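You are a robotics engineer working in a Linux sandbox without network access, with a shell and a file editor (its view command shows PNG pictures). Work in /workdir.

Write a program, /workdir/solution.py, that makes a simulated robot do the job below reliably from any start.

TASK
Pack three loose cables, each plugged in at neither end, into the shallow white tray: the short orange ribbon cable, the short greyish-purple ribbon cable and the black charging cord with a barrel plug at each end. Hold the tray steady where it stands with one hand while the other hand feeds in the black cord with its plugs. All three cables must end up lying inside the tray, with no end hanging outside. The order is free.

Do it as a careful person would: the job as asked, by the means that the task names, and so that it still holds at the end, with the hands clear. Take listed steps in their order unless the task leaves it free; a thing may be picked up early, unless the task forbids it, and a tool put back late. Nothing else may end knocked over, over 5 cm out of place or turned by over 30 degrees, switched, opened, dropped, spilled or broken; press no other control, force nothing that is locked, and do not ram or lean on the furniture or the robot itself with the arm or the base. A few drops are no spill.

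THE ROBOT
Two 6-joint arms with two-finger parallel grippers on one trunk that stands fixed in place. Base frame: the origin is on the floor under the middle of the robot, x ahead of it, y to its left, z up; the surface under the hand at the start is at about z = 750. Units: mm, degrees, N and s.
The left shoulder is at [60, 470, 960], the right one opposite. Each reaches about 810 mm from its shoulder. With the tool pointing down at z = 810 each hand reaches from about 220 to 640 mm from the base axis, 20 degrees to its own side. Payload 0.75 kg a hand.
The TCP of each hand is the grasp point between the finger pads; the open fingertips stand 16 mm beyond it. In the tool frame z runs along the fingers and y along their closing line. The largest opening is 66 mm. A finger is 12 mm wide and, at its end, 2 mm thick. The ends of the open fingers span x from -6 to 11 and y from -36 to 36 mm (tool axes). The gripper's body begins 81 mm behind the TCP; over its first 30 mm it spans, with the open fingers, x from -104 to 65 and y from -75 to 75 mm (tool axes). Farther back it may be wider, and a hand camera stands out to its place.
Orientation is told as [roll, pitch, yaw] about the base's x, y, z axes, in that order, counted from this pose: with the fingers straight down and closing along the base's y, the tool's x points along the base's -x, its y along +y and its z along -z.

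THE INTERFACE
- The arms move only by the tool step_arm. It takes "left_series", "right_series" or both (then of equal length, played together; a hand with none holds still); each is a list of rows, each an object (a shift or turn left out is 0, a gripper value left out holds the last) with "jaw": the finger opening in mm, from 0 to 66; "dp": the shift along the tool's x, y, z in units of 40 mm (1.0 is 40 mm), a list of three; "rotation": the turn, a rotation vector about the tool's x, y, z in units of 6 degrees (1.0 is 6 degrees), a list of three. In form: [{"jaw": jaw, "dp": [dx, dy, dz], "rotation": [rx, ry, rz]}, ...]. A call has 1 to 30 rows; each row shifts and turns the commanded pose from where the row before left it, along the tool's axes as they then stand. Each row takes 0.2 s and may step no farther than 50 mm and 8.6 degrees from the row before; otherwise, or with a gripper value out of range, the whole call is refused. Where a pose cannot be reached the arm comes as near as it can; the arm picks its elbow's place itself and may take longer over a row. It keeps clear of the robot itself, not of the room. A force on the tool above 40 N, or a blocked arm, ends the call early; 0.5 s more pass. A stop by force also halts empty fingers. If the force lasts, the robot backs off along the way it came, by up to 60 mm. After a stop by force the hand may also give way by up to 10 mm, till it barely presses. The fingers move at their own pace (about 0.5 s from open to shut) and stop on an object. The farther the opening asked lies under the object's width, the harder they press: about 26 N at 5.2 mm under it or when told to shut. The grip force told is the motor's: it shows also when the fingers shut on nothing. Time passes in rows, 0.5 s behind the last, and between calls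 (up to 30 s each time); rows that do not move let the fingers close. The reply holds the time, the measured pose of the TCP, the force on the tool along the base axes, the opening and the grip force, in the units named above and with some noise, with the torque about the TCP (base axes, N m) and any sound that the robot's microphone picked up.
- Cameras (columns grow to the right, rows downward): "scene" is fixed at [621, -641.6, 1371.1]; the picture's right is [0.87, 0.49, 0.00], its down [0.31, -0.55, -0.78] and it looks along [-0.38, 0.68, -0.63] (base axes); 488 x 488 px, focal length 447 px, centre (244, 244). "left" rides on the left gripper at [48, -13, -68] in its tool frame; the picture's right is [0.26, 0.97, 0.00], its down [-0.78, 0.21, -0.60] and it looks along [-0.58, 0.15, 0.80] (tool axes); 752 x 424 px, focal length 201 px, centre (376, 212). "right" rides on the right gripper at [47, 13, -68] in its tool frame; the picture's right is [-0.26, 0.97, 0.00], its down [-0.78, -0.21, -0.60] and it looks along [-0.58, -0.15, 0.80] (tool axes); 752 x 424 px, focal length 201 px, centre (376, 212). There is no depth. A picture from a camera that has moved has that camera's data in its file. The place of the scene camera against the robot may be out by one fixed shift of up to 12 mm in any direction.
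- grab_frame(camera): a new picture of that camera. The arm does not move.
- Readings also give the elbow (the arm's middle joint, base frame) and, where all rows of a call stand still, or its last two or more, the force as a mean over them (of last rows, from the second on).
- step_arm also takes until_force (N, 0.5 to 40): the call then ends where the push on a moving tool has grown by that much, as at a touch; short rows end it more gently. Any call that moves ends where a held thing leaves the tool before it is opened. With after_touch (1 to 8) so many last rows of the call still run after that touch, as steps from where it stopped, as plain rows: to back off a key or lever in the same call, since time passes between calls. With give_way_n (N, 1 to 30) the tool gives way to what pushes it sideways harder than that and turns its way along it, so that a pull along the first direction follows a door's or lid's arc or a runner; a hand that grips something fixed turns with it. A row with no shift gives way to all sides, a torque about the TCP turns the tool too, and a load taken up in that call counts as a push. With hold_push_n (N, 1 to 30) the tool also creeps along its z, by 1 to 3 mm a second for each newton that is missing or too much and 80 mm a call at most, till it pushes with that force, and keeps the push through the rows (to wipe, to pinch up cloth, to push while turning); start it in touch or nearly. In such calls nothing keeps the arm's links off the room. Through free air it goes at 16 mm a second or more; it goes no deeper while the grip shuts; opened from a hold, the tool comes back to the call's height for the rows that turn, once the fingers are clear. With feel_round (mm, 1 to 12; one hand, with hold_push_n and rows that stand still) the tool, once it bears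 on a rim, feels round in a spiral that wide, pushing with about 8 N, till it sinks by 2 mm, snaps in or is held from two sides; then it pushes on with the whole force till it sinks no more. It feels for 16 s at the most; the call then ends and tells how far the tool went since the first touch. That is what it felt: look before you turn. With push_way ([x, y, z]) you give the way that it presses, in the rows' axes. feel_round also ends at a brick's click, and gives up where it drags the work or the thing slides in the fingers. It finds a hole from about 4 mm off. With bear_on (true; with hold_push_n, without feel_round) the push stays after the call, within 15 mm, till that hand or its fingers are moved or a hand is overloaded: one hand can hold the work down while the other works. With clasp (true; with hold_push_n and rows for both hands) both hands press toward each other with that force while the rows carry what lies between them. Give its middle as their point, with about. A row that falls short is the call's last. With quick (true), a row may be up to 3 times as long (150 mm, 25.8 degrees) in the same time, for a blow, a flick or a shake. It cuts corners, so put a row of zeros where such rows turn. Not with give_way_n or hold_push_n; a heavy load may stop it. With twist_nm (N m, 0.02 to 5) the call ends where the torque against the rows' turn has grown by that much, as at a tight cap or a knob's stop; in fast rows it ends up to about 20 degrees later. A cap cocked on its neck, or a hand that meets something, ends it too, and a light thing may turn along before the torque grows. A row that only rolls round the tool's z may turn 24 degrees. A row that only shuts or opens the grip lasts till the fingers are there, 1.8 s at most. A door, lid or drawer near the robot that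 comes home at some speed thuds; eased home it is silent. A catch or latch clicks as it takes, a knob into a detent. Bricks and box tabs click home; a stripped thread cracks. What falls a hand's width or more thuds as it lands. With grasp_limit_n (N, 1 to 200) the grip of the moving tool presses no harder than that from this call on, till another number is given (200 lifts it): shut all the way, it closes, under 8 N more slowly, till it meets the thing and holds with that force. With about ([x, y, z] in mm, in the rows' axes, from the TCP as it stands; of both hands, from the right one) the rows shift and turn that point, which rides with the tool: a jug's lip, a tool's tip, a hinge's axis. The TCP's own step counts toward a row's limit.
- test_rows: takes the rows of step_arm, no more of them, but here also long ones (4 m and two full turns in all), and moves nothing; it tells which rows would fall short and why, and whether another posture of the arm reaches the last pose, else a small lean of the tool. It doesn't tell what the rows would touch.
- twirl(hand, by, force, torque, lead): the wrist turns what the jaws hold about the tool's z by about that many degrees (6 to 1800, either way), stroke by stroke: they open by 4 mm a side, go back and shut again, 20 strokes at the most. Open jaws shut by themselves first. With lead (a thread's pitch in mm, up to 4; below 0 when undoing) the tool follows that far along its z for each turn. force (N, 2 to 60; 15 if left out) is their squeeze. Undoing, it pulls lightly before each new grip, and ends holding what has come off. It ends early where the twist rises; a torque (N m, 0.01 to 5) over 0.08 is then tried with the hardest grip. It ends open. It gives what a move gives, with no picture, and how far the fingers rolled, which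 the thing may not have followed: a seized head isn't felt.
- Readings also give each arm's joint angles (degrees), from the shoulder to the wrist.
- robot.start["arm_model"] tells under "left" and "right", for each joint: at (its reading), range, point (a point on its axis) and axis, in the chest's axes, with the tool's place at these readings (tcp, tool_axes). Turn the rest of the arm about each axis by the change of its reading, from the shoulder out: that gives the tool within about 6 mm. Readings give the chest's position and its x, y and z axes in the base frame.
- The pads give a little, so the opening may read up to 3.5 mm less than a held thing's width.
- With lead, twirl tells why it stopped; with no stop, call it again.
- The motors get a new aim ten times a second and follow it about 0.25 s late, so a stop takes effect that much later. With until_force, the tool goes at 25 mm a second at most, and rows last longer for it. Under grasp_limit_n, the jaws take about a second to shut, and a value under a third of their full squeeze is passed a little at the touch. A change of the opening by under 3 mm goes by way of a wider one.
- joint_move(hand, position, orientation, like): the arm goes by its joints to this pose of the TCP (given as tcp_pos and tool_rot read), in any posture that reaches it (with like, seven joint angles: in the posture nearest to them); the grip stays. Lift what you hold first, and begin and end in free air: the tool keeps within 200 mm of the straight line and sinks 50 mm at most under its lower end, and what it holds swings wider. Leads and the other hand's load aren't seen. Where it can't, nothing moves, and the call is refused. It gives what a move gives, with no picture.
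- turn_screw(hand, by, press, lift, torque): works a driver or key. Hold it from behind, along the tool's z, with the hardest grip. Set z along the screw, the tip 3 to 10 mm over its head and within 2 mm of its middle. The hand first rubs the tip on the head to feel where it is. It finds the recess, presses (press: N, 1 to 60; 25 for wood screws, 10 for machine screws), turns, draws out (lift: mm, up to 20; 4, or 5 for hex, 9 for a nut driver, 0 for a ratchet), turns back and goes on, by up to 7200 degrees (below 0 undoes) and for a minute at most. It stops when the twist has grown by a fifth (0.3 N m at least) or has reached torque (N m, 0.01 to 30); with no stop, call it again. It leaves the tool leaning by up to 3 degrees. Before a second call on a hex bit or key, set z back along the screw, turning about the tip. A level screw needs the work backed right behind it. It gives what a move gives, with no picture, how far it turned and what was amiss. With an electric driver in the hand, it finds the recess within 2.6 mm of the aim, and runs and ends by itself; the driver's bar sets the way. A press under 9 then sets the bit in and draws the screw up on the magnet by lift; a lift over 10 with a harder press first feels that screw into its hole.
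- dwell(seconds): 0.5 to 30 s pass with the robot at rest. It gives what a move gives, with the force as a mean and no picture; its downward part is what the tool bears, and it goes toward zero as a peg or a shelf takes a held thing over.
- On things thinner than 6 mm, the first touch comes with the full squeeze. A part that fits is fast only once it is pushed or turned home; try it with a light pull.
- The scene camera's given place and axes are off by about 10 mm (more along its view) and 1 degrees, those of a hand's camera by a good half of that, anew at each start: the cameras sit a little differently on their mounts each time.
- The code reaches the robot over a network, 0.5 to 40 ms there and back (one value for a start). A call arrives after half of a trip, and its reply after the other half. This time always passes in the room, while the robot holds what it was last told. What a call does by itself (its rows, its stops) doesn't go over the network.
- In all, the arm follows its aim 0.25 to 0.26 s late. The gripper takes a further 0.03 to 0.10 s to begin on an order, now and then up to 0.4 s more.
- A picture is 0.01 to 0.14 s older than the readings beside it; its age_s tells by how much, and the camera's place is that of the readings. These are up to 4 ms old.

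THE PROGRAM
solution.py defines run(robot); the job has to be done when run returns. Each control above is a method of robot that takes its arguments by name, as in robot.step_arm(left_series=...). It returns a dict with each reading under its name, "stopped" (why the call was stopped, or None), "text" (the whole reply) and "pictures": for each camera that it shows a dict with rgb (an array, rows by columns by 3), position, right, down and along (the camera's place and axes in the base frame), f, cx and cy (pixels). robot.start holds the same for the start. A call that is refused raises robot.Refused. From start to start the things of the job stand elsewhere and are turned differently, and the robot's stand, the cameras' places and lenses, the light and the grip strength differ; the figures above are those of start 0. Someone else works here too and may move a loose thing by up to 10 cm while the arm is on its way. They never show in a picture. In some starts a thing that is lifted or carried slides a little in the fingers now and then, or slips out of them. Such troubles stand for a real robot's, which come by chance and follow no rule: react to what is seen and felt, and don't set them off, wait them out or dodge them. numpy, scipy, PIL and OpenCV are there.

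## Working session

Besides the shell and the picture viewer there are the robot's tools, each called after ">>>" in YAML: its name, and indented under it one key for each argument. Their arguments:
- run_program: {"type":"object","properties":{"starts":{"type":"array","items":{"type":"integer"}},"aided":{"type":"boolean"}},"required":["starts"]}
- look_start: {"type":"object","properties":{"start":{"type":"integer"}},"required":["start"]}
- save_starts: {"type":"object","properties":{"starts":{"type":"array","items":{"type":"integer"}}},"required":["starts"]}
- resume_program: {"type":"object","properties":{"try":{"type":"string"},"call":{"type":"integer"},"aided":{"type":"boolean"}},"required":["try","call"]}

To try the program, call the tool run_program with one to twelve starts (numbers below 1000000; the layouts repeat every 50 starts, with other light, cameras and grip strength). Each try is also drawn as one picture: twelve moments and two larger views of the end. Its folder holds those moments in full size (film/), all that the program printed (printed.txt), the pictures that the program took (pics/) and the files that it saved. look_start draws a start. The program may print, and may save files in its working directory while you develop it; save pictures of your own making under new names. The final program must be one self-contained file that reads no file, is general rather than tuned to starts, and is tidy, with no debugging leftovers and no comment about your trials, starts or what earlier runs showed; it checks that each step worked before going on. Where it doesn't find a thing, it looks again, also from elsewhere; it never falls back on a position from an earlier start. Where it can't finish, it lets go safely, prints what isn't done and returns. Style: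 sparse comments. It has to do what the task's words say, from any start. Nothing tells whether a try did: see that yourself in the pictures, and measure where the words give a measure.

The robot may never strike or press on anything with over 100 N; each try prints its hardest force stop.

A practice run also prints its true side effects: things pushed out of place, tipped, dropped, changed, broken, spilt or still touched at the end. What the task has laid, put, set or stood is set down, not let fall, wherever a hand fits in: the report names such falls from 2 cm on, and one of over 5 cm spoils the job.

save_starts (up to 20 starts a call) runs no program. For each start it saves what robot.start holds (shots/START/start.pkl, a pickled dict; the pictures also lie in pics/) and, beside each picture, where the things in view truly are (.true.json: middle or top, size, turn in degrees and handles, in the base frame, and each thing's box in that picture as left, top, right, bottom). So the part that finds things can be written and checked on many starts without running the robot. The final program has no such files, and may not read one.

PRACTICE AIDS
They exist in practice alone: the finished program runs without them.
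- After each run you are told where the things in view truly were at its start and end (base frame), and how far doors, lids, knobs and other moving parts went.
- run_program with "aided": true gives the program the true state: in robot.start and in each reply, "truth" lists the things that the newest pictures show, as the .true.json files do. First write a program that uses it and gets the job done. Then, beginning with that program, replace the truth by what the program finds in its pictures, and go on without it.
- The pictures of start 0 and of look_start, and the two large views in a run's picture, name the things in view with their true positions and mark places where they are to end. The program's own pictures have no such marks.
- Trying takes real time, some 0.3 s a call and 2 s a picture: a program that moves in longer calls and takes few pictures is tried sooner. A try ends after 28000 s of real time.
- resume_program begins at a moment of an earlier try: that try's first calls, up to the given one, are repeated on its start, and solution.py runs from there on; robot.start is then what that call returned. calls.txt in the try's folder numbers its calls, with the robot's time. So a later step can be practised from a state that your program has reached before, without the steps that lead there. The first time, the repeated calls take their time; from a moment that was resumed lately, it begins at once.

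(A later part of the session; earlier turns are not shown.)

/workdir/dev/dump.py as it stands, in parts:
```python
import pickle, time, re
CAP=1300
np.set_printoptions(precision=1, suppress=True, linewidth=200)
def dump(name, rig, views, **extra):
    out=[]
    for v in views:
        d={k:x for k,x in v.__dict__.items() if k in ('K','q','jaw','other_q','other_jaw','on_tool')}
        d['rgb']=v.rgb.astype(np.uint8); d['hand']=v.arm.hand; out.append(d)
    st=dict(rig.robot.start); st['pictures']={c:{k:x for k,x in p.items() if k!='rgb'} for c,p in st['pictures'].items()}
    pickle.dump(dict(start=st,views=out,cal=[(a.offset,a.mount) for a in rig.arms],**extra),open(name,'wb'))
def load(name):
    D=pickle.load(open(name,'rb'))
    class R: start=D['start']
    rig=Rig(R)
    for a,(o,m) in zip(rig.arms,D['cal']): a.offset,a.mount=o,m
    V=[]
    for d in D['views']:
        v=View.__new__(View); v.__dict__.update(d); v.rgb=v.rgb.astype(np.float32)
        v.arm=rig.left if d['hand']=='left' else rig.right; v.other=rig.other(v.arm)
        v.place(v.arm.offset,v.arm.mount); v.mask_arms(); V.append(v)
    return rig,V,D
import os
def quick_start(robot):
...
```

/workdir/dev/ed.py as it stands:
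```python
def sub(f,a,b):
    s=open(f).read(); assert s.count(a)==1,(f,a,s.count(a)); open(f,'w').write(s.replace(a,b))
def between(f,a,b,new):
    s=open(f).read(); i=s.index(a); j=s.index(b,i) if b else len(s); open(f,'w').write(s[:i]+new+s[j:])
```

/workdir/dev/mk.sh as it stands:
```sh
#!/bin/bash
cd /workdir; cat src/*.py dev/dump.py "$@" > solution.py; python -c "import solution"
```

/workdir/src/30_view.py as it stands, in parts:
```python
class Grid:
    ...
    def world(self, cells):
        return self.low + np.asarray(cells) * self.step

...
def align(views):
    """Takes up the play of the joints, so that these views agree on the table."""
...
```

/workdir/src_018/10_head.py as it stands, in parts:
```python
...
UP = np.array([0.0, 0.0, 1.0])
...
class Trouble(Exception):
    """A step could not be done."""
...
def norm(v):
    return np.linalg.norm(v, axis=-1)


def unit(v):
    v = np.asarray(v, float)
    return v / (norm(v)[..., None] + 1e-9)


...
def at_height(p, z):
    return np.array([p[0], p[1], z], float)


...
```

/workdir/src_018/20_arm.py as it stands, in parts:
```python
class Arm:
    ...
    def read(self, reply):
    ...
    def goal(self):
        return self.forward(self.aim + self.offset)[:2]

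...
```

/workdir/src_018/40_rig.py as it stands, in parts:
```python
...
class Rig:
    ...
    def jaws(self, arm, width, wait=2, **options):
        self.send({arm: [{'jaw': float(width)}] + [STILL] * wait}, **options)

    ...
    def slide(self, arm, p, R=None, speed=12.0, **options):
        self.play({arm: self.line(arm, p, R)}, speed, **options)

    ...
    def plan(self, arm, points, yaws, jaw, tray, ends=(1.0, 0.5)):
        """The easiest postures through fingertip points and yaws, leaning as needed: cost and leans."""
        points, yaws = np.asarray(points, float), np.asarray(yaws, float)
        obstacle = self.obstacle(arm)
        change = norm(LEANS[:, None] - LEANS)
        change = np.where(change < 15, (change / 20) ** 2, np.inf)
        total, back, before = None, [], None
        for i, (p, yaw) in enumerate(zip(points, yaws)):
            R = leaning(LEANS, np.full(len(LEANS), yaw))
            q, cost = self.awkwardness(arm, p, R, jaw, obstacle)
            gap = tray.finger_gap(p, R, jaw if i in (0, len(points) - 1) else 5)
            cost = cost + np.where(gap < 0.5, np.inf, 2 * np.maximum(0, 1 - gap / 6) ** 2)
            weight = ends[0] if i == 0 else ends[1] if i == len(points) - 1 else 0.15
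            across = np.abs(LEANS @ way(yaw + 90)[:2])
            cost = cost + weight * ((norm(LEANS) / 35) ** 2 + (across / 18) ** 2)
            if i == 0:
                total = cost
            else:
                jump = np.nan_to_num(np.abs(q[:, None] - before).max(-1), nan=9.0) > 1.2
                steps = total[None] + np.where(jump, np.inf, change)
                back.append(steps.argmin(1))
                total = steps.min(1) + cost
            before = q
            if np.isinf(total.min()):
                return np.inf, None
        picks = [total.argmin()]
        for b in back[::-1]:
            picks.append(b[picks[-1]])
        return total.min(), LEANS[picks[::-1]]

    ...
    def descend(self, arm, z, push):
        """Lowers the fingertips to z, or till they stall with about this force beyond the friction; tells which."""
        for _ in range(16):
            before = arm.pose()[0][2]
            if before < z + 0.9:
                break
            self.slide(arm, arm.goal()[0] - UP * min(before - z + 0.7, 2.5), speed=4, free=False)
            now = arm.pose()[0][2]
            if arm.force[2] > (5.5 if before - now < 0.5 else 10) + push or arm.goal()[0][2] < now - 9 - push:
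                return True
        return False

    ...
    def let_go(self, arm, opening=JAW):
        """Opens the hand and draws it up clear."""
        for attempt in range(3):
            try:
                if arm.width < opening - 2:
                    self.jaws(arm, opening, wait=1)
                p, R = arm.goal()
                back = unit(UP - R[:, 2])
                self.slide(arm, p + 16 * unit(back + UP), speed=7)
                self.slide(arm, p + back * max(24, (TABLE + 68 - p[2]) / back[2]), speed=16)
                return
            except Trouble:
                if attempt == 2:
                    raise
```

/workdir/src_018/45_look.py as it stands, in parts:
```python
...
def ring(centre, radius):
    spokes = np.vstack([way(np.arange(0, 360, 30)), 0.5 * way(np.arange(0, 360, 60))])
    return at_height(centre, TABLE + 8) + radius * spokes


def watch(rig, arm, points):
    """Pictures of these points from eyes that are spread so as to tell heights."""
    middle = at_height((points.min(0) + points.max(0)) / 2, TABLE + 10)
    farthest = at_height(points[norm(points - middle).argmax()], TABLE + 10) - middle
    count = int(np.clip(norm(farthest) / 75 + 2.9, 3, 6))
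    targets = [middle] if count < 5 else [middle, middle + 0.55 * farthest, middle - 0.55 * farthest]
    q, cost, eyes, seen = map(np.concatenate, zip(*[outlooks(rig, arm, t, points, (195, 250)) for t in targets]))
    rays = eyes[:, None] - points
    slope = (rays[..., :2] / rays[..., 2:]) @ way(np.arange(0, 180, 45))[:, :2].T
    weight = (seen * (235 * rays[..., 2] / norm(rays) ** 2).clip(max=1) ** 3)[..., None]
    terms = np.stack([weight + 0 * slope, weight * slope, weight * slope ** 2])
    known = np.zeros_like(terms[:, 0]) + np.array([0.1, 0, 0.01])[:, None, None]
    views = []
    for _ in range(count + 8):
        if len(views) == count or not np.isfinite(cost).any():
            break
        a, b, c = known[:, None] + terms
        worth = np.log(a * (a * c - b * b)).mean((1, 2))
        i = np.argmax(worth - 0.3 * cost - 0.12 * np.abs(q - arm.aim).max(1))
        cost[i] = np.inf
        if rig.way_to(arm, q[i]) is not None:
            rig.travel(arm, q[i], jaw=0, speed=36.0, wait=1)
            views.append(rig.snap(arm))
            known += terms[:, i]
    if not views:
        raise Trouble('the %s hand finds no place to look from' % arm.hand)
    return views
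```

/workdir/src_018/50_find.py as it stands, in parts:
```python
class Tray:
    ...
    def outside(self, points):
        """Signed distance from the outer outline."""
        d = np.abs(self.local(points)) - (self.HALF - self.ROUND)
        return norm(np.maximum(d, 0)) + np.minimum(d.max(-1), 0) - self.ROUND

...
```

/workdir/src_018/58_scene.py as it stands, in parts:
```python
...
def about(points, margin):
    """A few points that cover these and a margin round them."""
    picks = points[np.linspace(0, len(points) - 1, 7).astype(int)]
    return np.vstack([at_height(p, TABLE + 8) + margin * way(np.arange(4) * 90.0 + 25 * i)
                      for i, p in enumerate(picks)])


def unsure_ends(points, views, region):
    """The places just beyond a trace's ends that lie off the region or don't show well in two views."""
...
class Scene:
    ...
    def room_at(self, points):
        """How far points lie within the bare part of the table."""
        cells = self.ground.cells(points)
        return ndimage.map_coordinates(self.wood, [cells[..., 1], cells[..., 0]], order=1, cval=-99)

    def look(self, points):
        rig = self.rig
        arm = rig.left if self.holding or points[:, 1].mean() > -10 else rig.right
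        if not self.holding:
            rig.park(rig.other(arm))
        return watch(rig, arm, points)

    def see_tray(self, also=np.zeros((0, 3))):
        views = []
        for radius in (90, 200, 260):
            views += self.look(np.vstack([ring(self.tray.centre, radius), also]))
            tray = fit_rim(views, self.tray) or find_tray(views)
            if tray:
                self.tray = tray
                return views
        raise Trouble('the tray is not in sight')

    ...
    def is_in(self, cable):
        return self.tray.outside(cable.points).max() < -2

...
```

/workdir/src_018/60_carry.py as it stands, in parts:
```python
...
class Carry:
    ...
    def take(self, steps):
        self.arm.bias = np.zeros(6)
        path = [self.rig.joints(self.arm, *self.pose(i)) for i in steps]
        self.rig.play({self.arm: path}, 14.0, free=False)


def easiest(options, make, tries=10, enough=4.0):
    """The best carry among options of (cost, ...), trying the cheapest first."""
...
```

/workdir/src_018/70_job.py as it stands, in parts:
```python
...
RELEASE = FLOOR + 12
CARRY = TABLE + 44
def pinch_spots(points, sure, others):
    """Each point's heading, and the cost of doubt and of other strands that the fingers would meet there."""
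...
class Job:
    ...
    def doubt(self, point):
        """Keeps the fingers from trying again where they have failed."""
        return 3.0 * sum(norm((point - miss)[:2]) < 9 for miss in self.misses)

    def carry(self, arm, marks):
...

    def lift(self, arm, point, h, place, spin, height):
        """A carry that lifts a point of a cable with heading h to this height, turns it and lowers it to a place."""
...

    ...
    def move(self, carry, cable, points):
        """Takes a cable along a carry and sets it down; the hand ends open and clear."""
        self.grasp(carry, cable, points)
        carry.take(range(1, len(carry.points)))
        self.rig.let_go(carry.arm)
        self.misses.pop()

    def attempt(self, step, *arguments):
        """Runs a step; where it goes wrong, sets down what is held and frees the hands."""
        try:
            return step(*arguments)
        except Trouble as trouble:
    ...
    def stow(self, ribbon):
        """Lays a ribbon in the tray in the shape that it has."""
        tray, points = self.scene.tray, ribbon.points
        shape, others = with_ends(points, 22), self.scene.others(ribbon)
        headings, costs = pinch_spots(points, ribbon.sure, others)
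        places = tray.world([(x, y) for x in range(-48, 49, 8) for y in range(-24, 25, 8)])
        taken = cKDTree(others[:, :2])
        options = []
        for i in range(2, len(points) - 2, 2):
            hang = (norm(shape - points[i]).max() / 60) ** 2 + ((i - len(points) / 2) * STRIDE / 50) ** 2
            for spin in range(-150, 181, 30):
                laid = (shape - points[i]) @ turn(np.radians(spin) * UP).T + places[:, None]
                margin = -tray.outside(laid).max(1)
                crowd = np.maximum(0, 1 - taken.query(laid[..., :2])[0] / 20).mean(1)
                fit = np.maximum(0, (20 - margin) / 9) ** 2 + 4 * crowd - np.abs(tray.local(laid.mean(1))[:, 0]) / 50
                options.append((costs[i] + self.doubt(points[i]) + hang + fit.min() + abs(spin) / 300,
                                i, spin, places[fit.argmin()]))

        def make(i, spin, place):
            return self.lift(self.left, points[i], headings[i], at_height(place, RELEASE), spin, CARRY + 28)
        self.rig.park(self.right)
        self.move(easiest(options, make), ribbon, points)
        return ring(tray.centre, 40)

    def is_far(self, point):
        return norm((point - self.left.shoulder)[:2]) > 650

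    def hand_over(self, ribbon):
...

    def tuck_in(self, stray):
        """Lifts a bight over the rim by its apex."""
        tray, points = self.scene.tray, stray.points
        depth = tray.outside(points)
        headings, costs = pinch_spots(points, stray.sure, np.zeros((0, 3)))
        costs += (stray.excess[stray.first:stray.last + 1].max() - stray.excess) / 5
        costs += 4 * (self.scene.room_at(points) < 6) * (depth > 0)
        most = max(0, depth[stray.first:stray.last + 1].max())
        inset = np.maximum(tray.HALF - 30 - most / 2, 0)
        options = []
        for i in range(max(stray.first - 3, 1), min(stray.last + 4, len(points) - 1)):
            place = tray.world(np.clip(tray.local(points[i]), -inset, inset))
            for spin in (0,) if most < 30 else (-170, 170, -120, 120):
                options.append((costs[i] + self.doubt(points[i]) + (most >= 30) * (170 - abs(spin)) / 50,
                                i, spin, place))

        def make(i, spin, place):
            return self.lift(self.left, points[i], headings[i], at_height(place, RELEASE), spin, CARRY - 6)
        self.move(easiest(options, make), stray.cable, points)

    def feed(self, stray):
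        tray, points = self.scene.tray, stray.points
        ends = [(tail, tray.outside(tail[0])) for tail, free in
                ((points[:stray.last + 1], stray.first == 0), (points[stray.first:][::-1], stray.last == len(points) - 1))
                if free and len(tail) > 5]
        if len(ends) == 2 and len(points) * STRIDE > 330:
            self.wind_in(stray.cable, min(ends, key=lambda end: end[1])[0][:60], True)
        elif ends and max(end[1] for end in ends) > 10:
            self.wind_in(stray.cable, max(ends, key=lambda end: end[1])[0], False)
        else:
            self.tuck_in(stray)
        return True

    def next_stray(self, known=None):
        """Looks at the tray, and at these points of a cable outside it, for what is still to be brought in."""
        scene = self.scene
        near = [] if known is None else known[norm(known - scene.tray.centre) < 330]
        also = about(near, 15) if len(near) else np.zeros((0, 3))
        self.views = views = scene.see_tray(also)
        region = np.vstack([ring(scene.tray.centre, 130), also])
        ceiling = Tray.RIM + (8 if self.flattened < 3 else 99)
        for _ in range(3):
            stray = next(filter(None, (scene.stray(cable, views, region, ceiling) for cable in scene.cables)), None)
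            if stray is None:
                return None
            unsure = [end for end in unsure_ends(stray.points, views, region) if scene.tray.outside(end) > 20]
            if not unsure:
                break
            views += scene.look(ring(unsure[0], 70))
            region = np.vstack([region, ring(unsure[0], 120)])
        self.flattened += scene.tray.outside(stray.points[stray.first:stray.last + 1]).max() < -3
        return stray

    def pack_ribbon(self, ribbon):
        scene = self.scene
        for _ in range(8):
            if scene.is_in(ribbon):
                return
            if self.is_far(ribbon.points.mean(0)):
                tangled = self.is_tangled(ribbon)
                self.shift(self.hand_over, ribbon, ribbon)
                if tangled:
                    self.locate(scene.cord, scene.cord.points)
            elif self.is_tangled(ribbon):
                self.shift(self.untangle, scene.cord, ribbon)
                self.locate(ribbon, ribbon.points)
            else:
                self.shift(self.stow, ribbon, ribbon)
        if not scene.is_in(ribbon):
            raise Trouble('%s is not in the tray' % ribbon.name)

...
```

View /workdir/v/s.png

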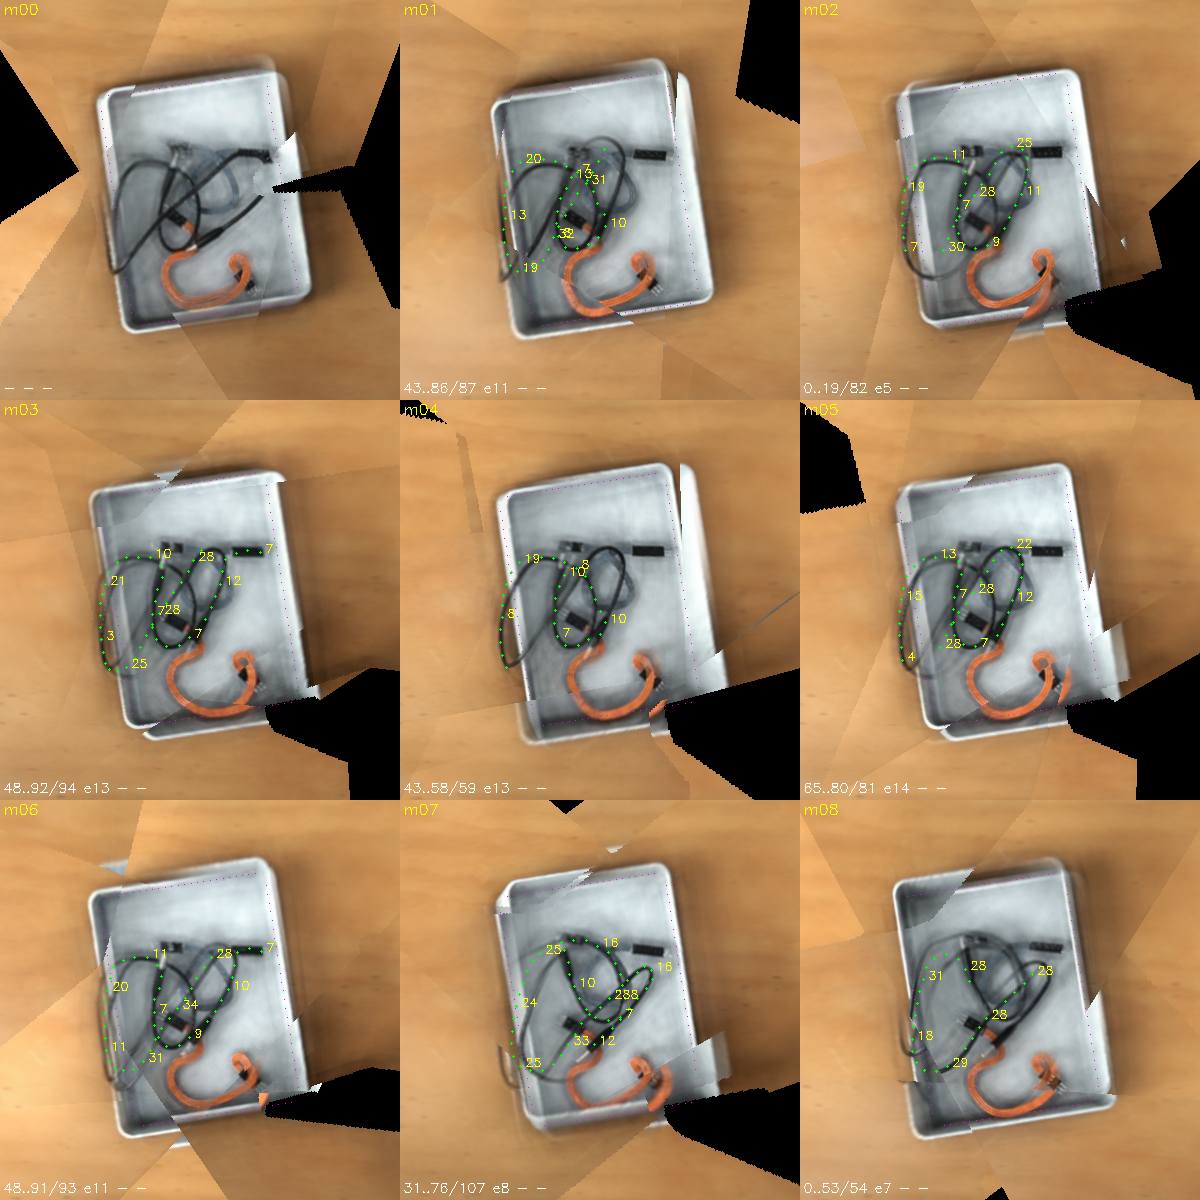

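```bash
cd /workdir && python3 - <<'E'
exec(open('dev/ed.py').read())
sub('src/45_look.py','def watch(rig, arm, points):','def watch(rig, arm, points, least):')
sub('src/45_look.py','count = int(np.clip(norm(farthest) / 75 + 2.9, 3, 6))','count = max(least, min(int(norm(farthest) / 75 + 2.9), 6))')
sub('src/45_look.py',"""        raise Trouble('the %s hand finds no place to look from' % arm.hand)
""","""        raise Trouble('the %s hand finds no place to look from' % arm.hand)
    align(views)
""")
sub('src/58_scene.py','def look(self, points):','def look(self, points, least=3):')
sub('src/58_scene.py','return watch(rig, arm, points)','return watch(rig, arm, points, least)')
sub('src/58_scene.py','def see_tray(self, also=np.zeros((0, 3))):','def see_tray(self, also=np.zeros((0, 3)), least=4):')
sub('src/58_scene.py',"""            views += self.look(np.vstack([ring(self.tray.centre, radius), also]))""","""            views += self.look(np.vstack([ring(self.tray.centre, radius), also]), least)""")
sub('src/58_scene.py',"for radius in (90, 200, 260):","for radius in (100, 200, 260):")
between('src/70_job.py','    def next_stray(self','    def pack_ribbon','''    def next_stray(self, known=None):
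        """Looks at the tray, and at these points of a cable outside it, for what is still to be brought in."""
        scene = self.scene
        near = [] if known is None else known[norm(known - scene.tray.centre) < 330]
        also = about(near, 15) if len(near) else np.zeros((0, 3))
        self.views = views = scene.see_tray(also, least=7)
        region = np.vstack([ring(scene.tray.centre, 130), also])
        ceiling = Tray.RIM + (8 if self.flattened < 3 else 99)
        for looks in range(3):
            stray = next(filter(None, (scene.stray(cable, views, region, ceiling) for cable in scene.cables)), None)
            if stray is None:
                return None
            ends = stray.points[[0, -1]] if looks == 0 else unsure_ends(stray.points, views, region)
            ends = ends[scene.tray.outside(ends) > 20]
            if len(ends) == 0 or looks == 2:
                break
            views += scene.look(ring(ends[0], 70))
            region = np.vstack([region, ring(ends[0], 120)])
        self.flattened += scene.tray.outside(stray.points[stray.first:stray.last + 1]).max() < -3
        return stray

''')
sub('src/40_rig.py','(across / 18) ** 2','(across / 11) ** 2')
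sub('src/70_job.py',"""        self.move(easiest(options, make), ribbon, points)
        return ring(tray.centre, 40)

    def is_far(self, point):
        return norm((point - self.left.shoulder)[:2]) > 650
""","""        self.move(easiest(options, make, tries=16, enough=1.5), ribbon, points)
        return ring(tray.centre, 40)

    def is_far(self, point, reach=650):
        return norm((point - self.left.shoulder)[:2]) > reach
""")
sub('src/70_job.py',"""        for _ in range(8):
            if scene.is_in(ribbon):
                return
            if self.is_far(ribbon.points.mean(0)):""","""        for tries in range(8):
            if scene.is_in(ribbon):
                return
            middle = ribbon.points.mean(0)
            if self.is_far(middle, 570 if tries % 4 == 2 and middle[1] < 40 else 650):""")
sub('src/40_rig.py',"""            if before < z + 0.9:
                break
""","""            if before < z + 0.9:
                break
            if arm.force[2] > 16 + push:
                return True
""")
sub('src/70_job.py',"""        self.rig.let_go(carry.arm)
        self.misses.pop()

    def attempt""","""        self.rig.let_go(carry.arm)
        if not self.rig.is_empty(carry.arm):
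            carry.take([-1])
            self.rig.let_go(carry.arm, 30)
        self.misses.pop()

    def attempt""")
sub('src/40_rig.py','''                if attempt == 2:
                    raise
''','''                if attempt == 2:
                    raise

    def is_empty(self, arm):
        """Rises clear of tall loops and shuts the fingers to feel whether one has come along."""
        p, R = arm.goal()
        with suppress(Trouble):
            self.slide(arm, p + 25 * unit(UP - R[:, 2]), speed=16)
        self.jaws(arm, 0, wait=1, grasp_limit_n=15)
        return arm.width < 1.4
''')
between('src/70_job.py','    def tuck_in(self','    def feed(self','''    def tuck_in(self, stray):
        """Lifts a bight over the rim, by its apex or as near to that as the fingers fit."""
        tray, points = self.scene.tray, stray.points
        depth, local = tray.outside(points), tray.local(points)
        most = max(0, depth[stray.first:stray.last + 1].max())
        excess = depth if most > 0 else stray.excess
        apex = stray.first + excess[stray.first:stray.last + 1].argmax()
        headings, costs = pinch_spots(points, stray.sure, np.zeros((0, 3)))
        costs += (excess[apex] - excess).clip(0) / 9 + 4 * (self.scene.room_at(points) < 6) * (depth > 0)
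        inset, room = np.maximum(tray.HALF - 32 - most / 2, 0), tray.HALF - 22
        inward = np.clip(local[apex], -inset, inset) - local[apex]
        options = []
        for i in range(max(stray.first - 12, 1), min(stray.last + 13, len(points) - 1)):
            place = tray.world(np.clip(local[i] + inward, -room, room))
            for spin in (0,) if most < 30 else (-170, 170, -120, 120):
                cost = costs[i] + self.doubt(points[i]) + abs(i - apex) / 12 + (most >= 30) * (170 - abs(spin)) / 50
                options.append((cost, i, spin, place))

        def make(i, spin, place):
            return self.lift(self.left, points[i], headings[i], at_height(place, RELEASE), spin, CARRY)
        self.move(easiest(options, make, tries=24, enough=2.5), stray.cable, points)

''')
sub('dev/dump.py','CAP=1300','CAP=1900')
sub('dev/dump.py',"    return rig,V,D\n","    if 'cal/' not in name: align(V)\n    return rig,V,D\n")
E
sh dev/mk.sh; ls dev; cat runs/018_start13/calls.txt | sed -n '225,230p;243,247p'
```

```text
a2.py
a3.py
a4.py
a5.py
base.py
draw.py
dump.py
e1.py
e10.py
e2.py
e3.py
e4.py
e5.py
e6.py
e7.py
e8.py
e9.py
ed.py
kin.py
lg.sh
mk.sh
sheet.py
t_ag.py
t_al.py
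t_al2.py
t_c.py
t_cal.py
t_det.py
t_dg.py
t_ev.py
t_f.py
t_hold.py
t_look.py
t_mos.py
t_out.py
t_plan.py
t_raw.py
t_sh.py
t_st.py
t_survey.py
t_tm.py
t_tr.py
t_tray.py
t_v.py
225 506.7 s grab_frame
226 510.7 s step_arm
227 510.7 s grab_frame
228 521.0 s step_arm
229 521.0 s grab_frame
230 522.5 s step_arm
243 544.0 s grab_frame
244 548.9 s step_arm
245 548.9 s grab_frame
246 557.8 s step_arm
247 557.8 s grab_frame
```

>>> resume_program:
  try: "018_start13"
  call: 245
  aided: true

```text
start 13: the program crashed; ended at 548 s after 0 calls; force stops 0; side effects: cube tray is still touched; picture: runs/019_start13/film.png
truly, at the start (base frame, mm): rainbow jumper ribbon middle [396.0, -8.0, 757.0]; cube tray middle [358.0, 134.0, 760.0], turned 8.0 degrees; purple jumper ribbon middle [419.0, 387.0, 754.0]; barrel plug middle [479.0, -108.0, 753.0], turned -106.0 degrees; barrel plug middle [435.0, -293.0, 753.0], turned -46.0 degrees; purple ribbon connector middle [403.0, 357.0, 754.0], turned -90.0 degrees; white ribbon connector middle [546.0, 233.0, 753.0], turned -85.0 degrees; rainbow ribbon plug middle [410.0, 23.0, 751.0], turned 179.0 degrees; white jumper ribbon middle [548.0, 308.0, 771.0]; spare power lead middle [412.0, -132.0, 753.0]; purple ribbon plug middle [403.0, 413.0, 754.0], turned 180.0 degrees; navy ribbon plug middle [553.0, 361.0, 768.0], turned -89.0 degrees; rainbow ribbon connector middle [410.0, -29.0, 751.0], turned -90.0 degrees; violet ribbon plug middle [560.0, 356.0, 768.0], turned -89.0 degrees; short capacitor middle [592.0, 352.0, 768.0], turned -89.0 degrees; wired breadboard middle [591.0, 338.0, 756.0], turned -89.0 degrees
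truly, at the end (base frame, mm): rainbow jumper ribbon middle [313.0, 121.0, 764.0]; cube tray middle [358.0, 133.0, 760.0], turned 8.0 degrees; purple jumper ribbon middle [328.0, 120.0, 758.0]; barrel plug middle [347.0, 135.0, 762.0], turned 141.0 degrees; barrel plug middle [376.0, 130.0, 757.0], turned -35.0 degrees; purple ribbon connector middle [308.0, 94.0, 762.0], turned -96.0 degrees; rainbow ribbon connector middle [304.0, 95.0, 756.0], turned -142.0 degrees; purple ribbon plug middle [319.0, 145.0, 758.0], turned 169.0 degrees; rainbow ribbon plug middle [348.0, 137.0, 758.0], turned 139.0 degrees; spare power lead middle [368.0, 134.0, 762.0]; white ribbon connector middle [546.0, 233.0, 753.0], turned -85.0 degrees; white jumper ribbon middle [548.0, 308.0, 771.0]; mini screwdriver middle [610.0, 31.0, 756.0], turned -106.0 degrees; near silicone mat middle [618.0, 13.0, 752.0], turned -88.0 degrees; small blue cube middle [650.0, 11.0, 772.0], turned -113.0 degrees; violet ribbon plug middle [560.0, 356.0, 768.0], turned -89.0 degrees
truly, parts that move: laptop space key slides from 0 (shut) to 1 (open) mm: -0 at the start, -0 to -0 on the way, -0 at the end; laptop alt key slides from 0 (shut) to 1 (open) mm: -0 at the start, -0 to -0 on the way, -0 at the end; laptop ctrl key slides from 0 (shut) to 1 (open) mm: -0 at the start, -0 to -0 on the way, -0 at the end; laptop fn key slides from 0 (shut) to 1 (open) mm: -0 at the start, -0 to -0 on the way, -0 at the end; laptop shift key slides from 0 (shut) to 1 (open) mm: -0 at the start, -0 to -0 on the way, -0 at the end; laptop x key slides from 0 (shut) to 1 (open) mm: -0 at the start, -0 to -0 on the way, -0 at the end
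Traceback (most recent call last):
  File "solution.py", line 1997, in run
    else: raise RuntimeError('no stage at %s'%clock)
          ^^^^^^^^^^^^^^^^^^^^^^^^^^^^^^^^^^^^^^^^^^
RuntimeError: no stage at 547.6
```

>>> run_program:
  starts: [20,21,22,23,24,25]
  aided: true

```text
start 20: the program ran to its end; ended at 284 s after 93 calls; force stops 0; side effects: none; picture: runs/020_start20/film.png
truly, at the start (base frame, mm): rainbow jumper ribbon middle [413.0, -8.0, 770.0]; cube tray middle [392.0, 110.0, 760.0], turned -177.0 degrees; purple jumper ribbon middle [419.0, 387.0, 754.0]; barrel plug middle [488.0, -68.0, 753.0], turned -98.0 degrees; barrel plug middle [448.0, -133.0, 753.0], turned 11.0 degrees; rainbow ribbon plug middle [409.0, 23.0, 752.0], turned -4.0 degrees; white ribbon connector middle [546.0, 234.0, 753.0], turned -85.0 degrees; purple ribbon connector middle [403.0, 357.0, 754.0], turned -90.0 degrees; white jumper ribbon middle [548.0, 309.0, 771.0]; rainbow ribbon connector middle [410.0, -29.0, 752.0], turned -89.0 degrees; spare power lead middle [411.0, -55.0, 753.0]; purple ribbon plug middle [403.0, 413.0, 754.0], turned 180.0 degrees; wired breadboard middle [591.0, 338.0, 756.0], turned -89.0 degrees; mini screwdriver middle [610.0, 31.0, 756.0], turned -106.0 degrees; medium capacitor middle [602.0, 361.0, 769.0], turned -89.0 degrees; green craft mat middle [622.0, 314.0, 751.0], turned -89.0 degrees
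truly, at the end (base frame, mm): rainbow jumper ribbon middle [413.0, -8.0, 770.0]; cube tray middle [392.0, 110.0, 760.0], turned -177.0 degrees; purple jumper ribbon middle [419.0, 387.0, 754.0]; barrel plug middle [488.0, -68.0, 753.0], turned -98.0 degrees; barrel plug middle [448.0, -133.0, 753.0], turned 11.0 degrees; white jumper ribbon middle [548.0, 309.0, 771.0]; spare power lead middle [411.0, -55.0, 753.0]; grey jumper wire middle [614.0, 378.0, 792.0]; medium capacitor middle [602.0, 361.0, 769.0], turned -89.0 degrees; wired breadboard middle [591.0, 338.0, 756.0], turned -89.0 degrees; rainbow ribbon connector middle [410.0, -29.0, 752.0], turned -89.0 degrees; white ribbon connector middle [546.0, 234.0, 753.0], turned -85.0 degrees; controller board middle [596.0, 392.0, 760.0], turned 91.0 degrees; navy jumper ribbon middle [630.0, 359.0, 792.0]; tall capacitor middle [629.0, 354.0, 774.0], turned -89.0 degrees; number pad zero key middle [601.0, 513.0, 768.0], slid to -0.0 (shut 0.0, open 1.0)
truly, parts that move: number pad zero key slides from 0 (shut) to 1 (open) mm: -0 at the start, -0 to -0 on the way, -0 at the end; laptop space key slides from 0 (shut) to 1 (open) mm: -0 at the start, -0 to -0 on the way, -0 at the end; laptop altgr key slides from 0 (shut) to 1 (open) mm: -0 at the start, -0 to -0 on the way, -0 at the end; laptop left key slides from 0 (shut) to 1 (open) mm: -0 at the start, -0 to -0 on the way, -0 at the end; laptop down key slides from 0 (shut) to 1 (open) mm: -0 at the start, -0 to -0 on the way, -0 at the end; laptop m key slides from 0 (shut) to 1 (open) mm: -0 at the start, -0 to -0 on the way, -0 at the end; laptop n key slides from 0 (shut) to 1 (open) mm: -0 at the start, -0 to -0 on the way, -0 at the end; laptop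 comma key slides from 0 (shut) to 1 (open) mm: -0 at the start, -0 to -0 on the way, -0 at the end
The cables are not all packed: the orange ribbon is not in sight

start 21: the program ran to its end; ended at 828 s after 336 calls; force stops 0; side effects: none; picture: runs/020_start21/film.png
truly, at the start (base frame, mm): rainbow jumper ribbon middle [346.0, -16.0, 756.0]; cube tray middle [300.0, 224.0, 760.0], turned 113.0 degrees; purple jumper ribbon middle [369.0, 387.0, 754.0]; barrel plug middle [395.0, -109.0, 753.0], turned 80.0 degrees; barrel plug middle [326.0, -145.0, 753.0], turned 53.0 degrees; white jumper ribbon middle [498.0, 308.0, 771.0]; white ribbon connector middle [496.0, 233.0, 753.0], turned -85.0 degrees; navy ribbon plug middle [503.0, 361.0, 768.0], turned -89.0 degrees; violet ribbon plug middle [510.0, 356.0, 768.0], turned -89.0 degrees; white ribbon plug middle [521.0, 359.0, 768.0], turned -89.0 degrees; purple ribbon connector middle [353.0, 357.0, 754.0], turned -90.0 degrees; short capacitor middle [542.0, 353.0, 768.0], turned -89.0 degrees; grey jumper wire middle [564.0, 378.0, 792.0]; navy jumper ribbon middle [580.0, 359.0, 792.0]; wired breadboard middle [541.0, 338.0, 756.0], turned -89.0 degrees; medium capacitor middle [552.0, 360.0, 769.0], turned -89.0 degrees
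truly, at the end (base frame, mm): rainbow jumper ribbon middle [277.0, 256.0, 760.0]; cube tray middle [304.0, 224.0, 760.0], turned 112.0 degrees; purple jumper ribbon middle [306.0, 180.0, 761.0]; barrel plug middle [280.0, 178.0, 757.0], turned -61.0 degrees; barrel plug middle [311.0, 217.0, 757.0], turned 141.0 degrees; rainbow ribbon plug middle [308.0, 284.0, 755.0], turned 149.0 degrees; white jumper ribbon middle [498.0, 308.0, 771.0]; rainbow ribbon connector middle [283.0, 237.0, 755.0], turned -127.0 degrees; spare power lead middle [285.0, 227.0, 762.0]; grey jumper wire middle [564.0, 378.0, 792.0]; medium capacitor middle [552.0, 360.0, 769.0], turned -89.0 degrees; wired breadboard middle [541.0, 338.0, 756.0], turned -89.0 degrees; purple ribbon plug middle [279.0, 192.0, 758.0], turned -154.0 degrees; controller board middle [546.0, 392.0, 760.0], turned 91.0 degrees; navy jumper ribbon middle [580.0, 359.0, 792.0]; white ribbon connector middle [496.0, 233.0, 753.0], turned -85.0 degrees
truly, parts that move: number pad send key slides from 0 (shut) to 1 (open) mm: -0 at the start, -0 to -0 on the way, -0 at the end; laptop space key slides from 0 (shut) to 1 (open) mm: -0 at the start, -0 to -0 on the way, -0 at the end; laptop altgr key slides from 0 (shut) to 1 (open) mm: -0 at the start, -0 to -0 on the way, -0 at the end; laptop alt key slides from 0 (shut) to 1 (open) mm: -0 at the start, -0 to -0 on the way, -0 at the end; laptop left key slides from 0 (shut) to 1 (open) mm: -0 at the start, -0 to -0 on the way, -0 at the end; laptop n key slides from 0 (shut) to 1 (open) mm: -0 at the start, -0 to -0 on the way, -0 at the end; laptop ctrl key slides from 0 (shut) to 1 (open) mm: -0 at the start, -0 to -0 on the way, -0 at the end; laptop fn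 key slides from 0 (shut) to 1 (open) mm: -0 at the start, -0 to -0 on the way, -0 at the end
All three cables lie in the tray.

start 22: the program ran to its end; ended at 996 s after 396 calls; force stops 0; side effects: none; picture: runs/020_start22/film.png
truly, at the start (base frame, mm): rainbow jumper ribbon middle [396.0, -66.0, 756.0]; cube tray middle [295.0, 136.0, 760.0], turned -21.0 degrees; purple jumper ribbon middle [419.0, 337.0, 754.0]; barrel plug middle [437.0, -81.0, 753.0], turned 83.0 degrees; barrel plug middle [264.0, -251.0, 753.0], turned 93.0 degrees; purple ribbon connector middle [403.0, 307.0, 754.0], turned -90.0 degrees; white jumper ribbon middle [548.0, 258.0, 771.0]; rainbow ribbon connector middle [410.0, -79.0, 751.0], turned -90.0 degrees; purple ribbon plug middle [403.0, 363.0, 754.0], turned 180.0 degrees; spare power lead middle [388.0, -243.0, 753.0]; rainbow ribbon plug middle [410.0, -27.0, 751.0], turned 179.0 degrees; white ribbon connector middle [546.0, 183.0, 753.0], turned -85.0 degrees; short capacitor middle [592.0, 302.0, 768.0], turned -89.0 degrees; grey jumper wire middle [614.0, 328.0, 792.0]; medium capacitor middle [602.0, 310.0, 769.0], turned -89.0 degrees; wired breadboard middle [591.0, 288.0, 756.0], turned -89.0 degrees
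truly, at the end (base frame, mm): rainbow jumper ribbon middle [339.0, 126.0, 760.0]; cube tray middle [295.0, 138.0, 760.0], turned -20.0 degrees; purple jumper ribbon middle [263.0, 169.0, 758.0]; barrel plug middle [295.0, 97.0, 761.0], turned -86.0 degrees; barrel plug middle [257.0, 126.0, 757.0], turned -163.0 degrees; purple ribbon plug middle [245.0, 195.0, 758.0], turned -178.0 degrees; navy ribbon plug middle [553.0, 311.0, 768.0], turned -89.0 degrees; rainbow ribbon plug middle [314.0, 159.0, 755.0], turned -125.0 degrees; spare power lead middle [280.0, 150.0, 764.0]; white jumper ribbon middle [548.0, 258.0, 771.0]; white ribbon plug middle [571.0, 309.0, 768.0], turned -89.0 degrees; rainbow ribbon connector middle [358.0, 130.0, 755.0], turned -36.0 degrees; purple ribbon connector middle [248.0, 139.0, 758.0], turned -87.0 degrees; short capacitor middle [592.0, 302.0, 768.0], turned -89.0 degrees; grey jumper wire middle [614.0, 328.0, 792.0]; controller board middle [596.0, 342.0, 760.0], turned 91.0 degrees
truly, parts that move: laptop altgr key slides from 0 (shut) to 1 (open) mm: -0 at the start, -0 to -0 on the way, -0 at the end; laptop left key slides from 0 (shut) to 1 (open) mm: -0 at the start, -0 to -0 on the way, -0 at the end; laptop slash key slides from 0 (shut) to 1 (open) mm: -0 at the start, -0 to -0 on the way, -0 at the end; laptop space key slides from 0 (shut) to 1 (open) mm: -0 at the start, -0 to -0 on the way, -0 at the end; laptop right key slides from 0 (shut) to 1 (open) mm: -0 at the start, -0 to -0 on the way, -0 at the end; laptop down key slides from 0 (shut) to 1 (open) mm: -0 at the start, -0 to -0 on the way, -0 at the end; laptop end key slides from 0 (shut) to 1 (open) mm: -0 at the start, -0 to -0 on the way, -0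 at the end; laptop dot key slides from 0 (shut) to 1 (open) mm: -0 at the start, -0 to -0 on the way, -0 at the end
Setback: stopped in row 4 (left hand): the held thing left the tool; the commanded pose is now the measured one
All three cables lie in the tray.

start 23: the program ran to its end; ended at 842 s after 342 calls; force stops 0; side effects: none; picture: runs/020_start23/film.png
truly, at the start (base frame, mm): rainbow jumper ribbon middle [346.0, 34.0, 756.0]; cube tray middle [355.0, 264.0, 760.0], turned -136.0 degrees; purple jumper ribbon middle [369.0, 437.0, 754.0]; barrel plug middle [438.0, 33.0, 753.0], turned 68.0 degrees; barrel plug middle [259.0, -86.0, 753.0], turned 39.0 degrees; rainbow ribbon connector middle [360.0, 21.0, 751.0], turned -90.0 degrees; spare power lead middle [330.0, -108.0, 753.0]; rainbow ribbon plug middle [360.0, 73.0, 751.0], turned 179.0 degrees; mini screwdriver middle [560.0, 81.0, 756.0], turned -106.0 degrees; white jumper ribbon middle [498.0, 359.0, 771.0]; purple ribbon connector middle [353.0, 407.0, 754.0], turned -90.0 degrees; near silicone mat middle [568.0, 63.0, 752.0], turned -88.0 degrees; navy ribbon plug middle [503.0, 411.0, 768.0], turned -89.0 degrees; small blue cube middle [600.0, 61.0, 772.0], turned -113.0 degrees; violet ribbon plug middle [510.0, 406.0, 768.0], turned -89.0 degrees; white ribbon plug middle [521.0, 409.0, 768.0], turned -89.0 degrees
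truly, at the end (base frame, mm): rainbow jumper ribbon middle [324.0, 218.0, 759.0]; cube tray middle [351.0, 260.0, 760.0], turned -136.0 degrees; purple jumper ribbon middle [379.0, 282.0, 758.0]; barrel plug middle [352.0, 200.0, 758.0], turned -119.0 degrees; barrel plug middle [355.0, 284.0, 758.0], turned 17.0 degrees; purple ribbon plug middle [372.0, 312.0, 758.0], turned 160.0 degrees; spare power lead middle [356.0, 265.0, 763.0]; purple ribbon connector middle [354.0, 259.0, 758.0], turned -109.0 degrees; rainbow ribbon plug middle [360.0, 241.0, 755.0], turned 115.0 degrees; white jumper ribbon middle [498.0, 359.0, 771.0]; navy ribbon plug middle [503.0, 411.0, 768.0], turned -89.0 degrees; white ribbon plug middle [521.0, 409.0, 768.0], turned -89.0 degrees; rainbow ribbon connector middle [326.0, 198.0, 755.0], turned -132.0 degrees; white ribbon connector middle [496.0, 284.0, 753.0], turned -85.0 degrees; short capacitor middle [542.0, 403.0, 768.0], turned -89.0 degrees; grey jumper wire middle [564.0, 428.0, 792.0]
truly, parts that move: number pad delete key slides from 0 (shut) to 1 (open) mm: -0 at the start, -0 to -0 on the way, -0 at the end; number pad send key slides from 0 (shut) to 1 (open) mm: -0 at the start, -0 to -0 on the way, -0 at the end; number pad zero key slides from 0 (shut) to 1 (open) mm: -0 at the start, -0 to -0 on the way, -0 at the end; laptop right key slides from 0 (shut) to 1 (open) mm: -0 at the start, -0 to -0 on the way, -0 at the end; laptop left key slides from 0 (shut) to 1 (open) mm: -0 at the start, -0 to -0 on the way, -0 at the end; laptop altgr key slides from 0 (shut) to 1 (open) mm: -0 at the start, -0 to -0 on the way, -0 at the end; laptop space key slides from 0 (shut) to 1 (open) mm: -0 at the start, -0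 to -0 on the way, -0 at the end; laptop slash key slides from 0 (shut) to 1 (open) mm: -0 at the start, -0 to -0 on the way, -0 at the end
Setback: something has been moved
All three cables lie in the tray.

start 24: the program ran to its end; ended at 914 s after 351 calls; force stops 0; side effects: none; picture: runs/020_start24/film.png
truly, at the start (base frame, mm): rainbow jumper ribbon middle [396.0, 34.0, 756.0]; cube tray middle [302.0, 188.0, 760.0], turned 37.0 degrees; purple jumper ribbon middle [419.0, 437.0, 754.0]; barrel plug middle [433.0, -135.0, 753.0], turned -50.0 degrees; barrel plug middle [390.0, -248.0, 753.0], turned -78.0 degrees; spare power lead middle [341.0, -124.0, 753.0]; rainbow ribbon connector middle [410.0, 21.0, 751.0], turned -90.0 degrees; white jumper ribbon middle [548.0, 359.0, 771.0]; purple ribbon connector middle [403.0, 407.0, 754.0], turned -90.0 degrees; white ribbon connector middle [546.0, 284.0, 753.0], turned -85.0 degrees; rainbow ribbon plug middle [410.0, 73.0, 751.0], turned 179.0 degrees; navy ribbon plug middle [553.0, 411.0, 768.0], turned -89.0 degrees; violet ribbon plug middle [560.0, 406.0, 768.0], turned -89.0 degrees; white ribbon plug middle [571.0, 409.0, 768.0], turned -89.0 degrees; purple ribbon plug middle [403.0, 463.0, 754.0], turned 180.0 degrees; grey jumper wire middle [614.0, 428.0, 792.0]
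truly, at the end (base frame, mm): rainbow jumper ribbon middle [278.0, 190.0, 759.0]; cube tray middle [301.0, 188.0, 760.0], turned 37.0 degrees; purple jumper ribbon middle [346.0, 209.0, 757.0]; barrel plug middle [293.0, 187.0, 761.0], turned -104.0 degrees; barrel plug middle [316.0, 207.0, 757.0], turned -156.0 degrees; purple ribbon plug middle [334.0, 236.0, 758.0], turned 177.0 degrees; rainbow ribbon plug middle [309.0, 217.0, 755.0], turned 148.0 degrees; spare power lead middle [307.0, 198.0, 762.0]; white jumper ribbon middle [548.0, 359.0, 771.0]; purple ribbon connector middle [336.0, 175.0, 759.0], turned -75.0 degrees; navy ribbon plug middle [553.0, 411.0, 768.0], turned -89.0 degrees; violet ribbon plug middle [560.0, 406.0, 768.0], turned -89.0 degrees; rainbow ribbon connector middle [284.0, 171.0, 755.0], turned -119.0 degrees; white ribbon plug middle [571.0, 409.0, 768.0], turned -89.0 degrees; white ribbon connector middle [546.0, 284.0, 753.0], turned -85.0 degrees; short capacitor middle [592.0, 403.0, 768.0], turned -89.0 degrees
truly, parts that move: laptop space key slides from 0 (shut) to 1 (open) mm: -0 at the start, -0 to -0 on the way, -0 at the end; laptop ctrl key slides from 0 (shut) to 1 (open) mm: -0 at the start, -0 to -0 on the way, -0 at the end; number pad zero key slides from 0 (shut) to 1 (open) mm: -0 at the start, -0 to -0 on the way, -0 at the end; number pad delete key slides from 0 (shut) to 1 (open) mm: -0 at the start, -0 to -0 on the way, -0 at the end; laptop enter key slides from 0 (shut) to 1 (open) mm: -0 at the start, -0 to -0 on the way, -0 at the end; laptop tab key slides from 0 (shut) to 1 (open) mm: -0 at the start, -0 to -0 on the way, -0 at the end; laptop alt key slides from 0 (shut) to 1 (open) mm: -0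 at the start, -0 to -0 on the way, -0 at the end; laptop fn key slides from 0 (shut) to 1 (open) mm: -0 at the start, -0 to -0 on the way, -0 at the end
Setback: no clear way for the left hand
Setback: no clear way for the left hand
Setback: no clear way for the left hand
Setback: there is no way to take hold of the black cord
All three cables lie in the tray.

start 25: the program ran to its end; ended at 1153 s after 459 calls; force stops 0; side effects: none; picture: runs/020_start25/film.png
truly, at the start (base frame, mm): rainbow jumper ribbon middle [447.0, -18.0, 754.0]; cube tray middle [348.0, 176.0, 760.0], turned -119.0 degrees; purple jumper ribbon middle [469.0, 387.0, 754.0]; barrel plug middle [506.0, 8.0, 753.0], turned 21.0 degrees; barrel plug middle [429.0, -204.0, 753.0], turned 80.0 degrees; purple ribbon connector middle [453.0, 357.0, 754.0], turned -90.0 degrees; spare power lead middle [414.0, -145.0, 752.0]; purple ribbon plug middle [453.0, 413.0, 754.0], turned 180.0 degrees; rainbow ribbon connector middle [460.0, -29.0, 751.0], turned -90.0 degrees; rainbow ribbon plug middle [460.0, 23.0, 751.0], turned 179.0 degrees; white jumper ribbon middle [598.0, 309.0, 771.0]; white ribbon connector middle [596.0, 234.0, 753.0], turned -85.0 degrees; short capacitor middle [642.0, 353.0, 768.0], turned -89.0 degrees; wired breadboard middle [641.0, 338.0, 756.0], turned -89.0 degrees; grey jumper wire middle [664.0, 378.0, 792.0]; medium capacitor middle [652.0, 361.0, 769.0], turned -89.0 degrees
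truly, at the end (base frame, mm): rainbow jumper ribbon middle [351.0, 138.0, 758.0]; cube tray middle [346.0, 180.0, 760.0], turned -119.0 degrees; purple jumper ribbon middle [376.0, 185.0, 758.0]; barrel plug middle [361.0, 159.0, 758.0], turned 22.0 degrees; barrel plug middle [361.0, 143.0, 759.0], turned -108.0 degrees; purple ribbon plug middle [348.0, 193.0, 758.0], turned -143.0 degrees; spare power lead middle [345.0, 177.0, 765.0]; rainbow ribbon plug middle [330.0, 179.0, 755.0], turned -140.0 degrees; purple ribbon connector middle [368.0, 156.0, 764.0], turned -72.0 degrees; rainbow ribbon connector middle [370.0, 135.0, 755.0], turned -62.0 degrees; navy ribbon plug middle [603.0, 361.0, 768.0], turned -89.0 degrees; white jumper ribbon middle [598.0, 309.0, 771.0]; white ribbon plug middle [621.0, 359.0, 768.0], turned -89.0 degrees; short capacitor middle [642.0, 353.0, 768.0], turned -89.0 degrees; white ribbon connector middle [596.0, 234.0, 753.0], turned -85.0 degrees; grey jumper wire middle [664.0, 378.0, 792.0]
truly, parts that move: laptop space key slides from 0 (shut) to 1 (open) mm: -0 at the start, -0 to -0 on the way, -0 at the end; laptop alt key slides from 0 (shut) to 1 (open) mm: -0 at the start, -0 to -0 on the way, -0 at the end; laptop b key slides from 0 (shut) to 1 (open) mm: -0 at the start, -0 to -0 on the way, -0 at the end; laptop v key slides from 0 (shut) to 1 (open) mm: -0 at the start, -0 to -0 on the way, -0 at the end; laptop ctrl key slides from 0 (shut) to 1 (open) mm: -0 at the start, -0 to -0 on the way, -0 at the end; laptop shift key slides from 0 (shut) to 1 (open) mm: -0 at the start, -0 to -0 on the way, -0 at the end; laptop c key slides from 0 (shut) to 1 (open) mm: -0 at the start, -0 to -0 on the way, -0 at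 the end; laptop caps key slides from 0 (shut) to 1 (open) mm: -0 at the start, -0 to -0 on the way, -0 at the end
All three cables lie in the tray.
```

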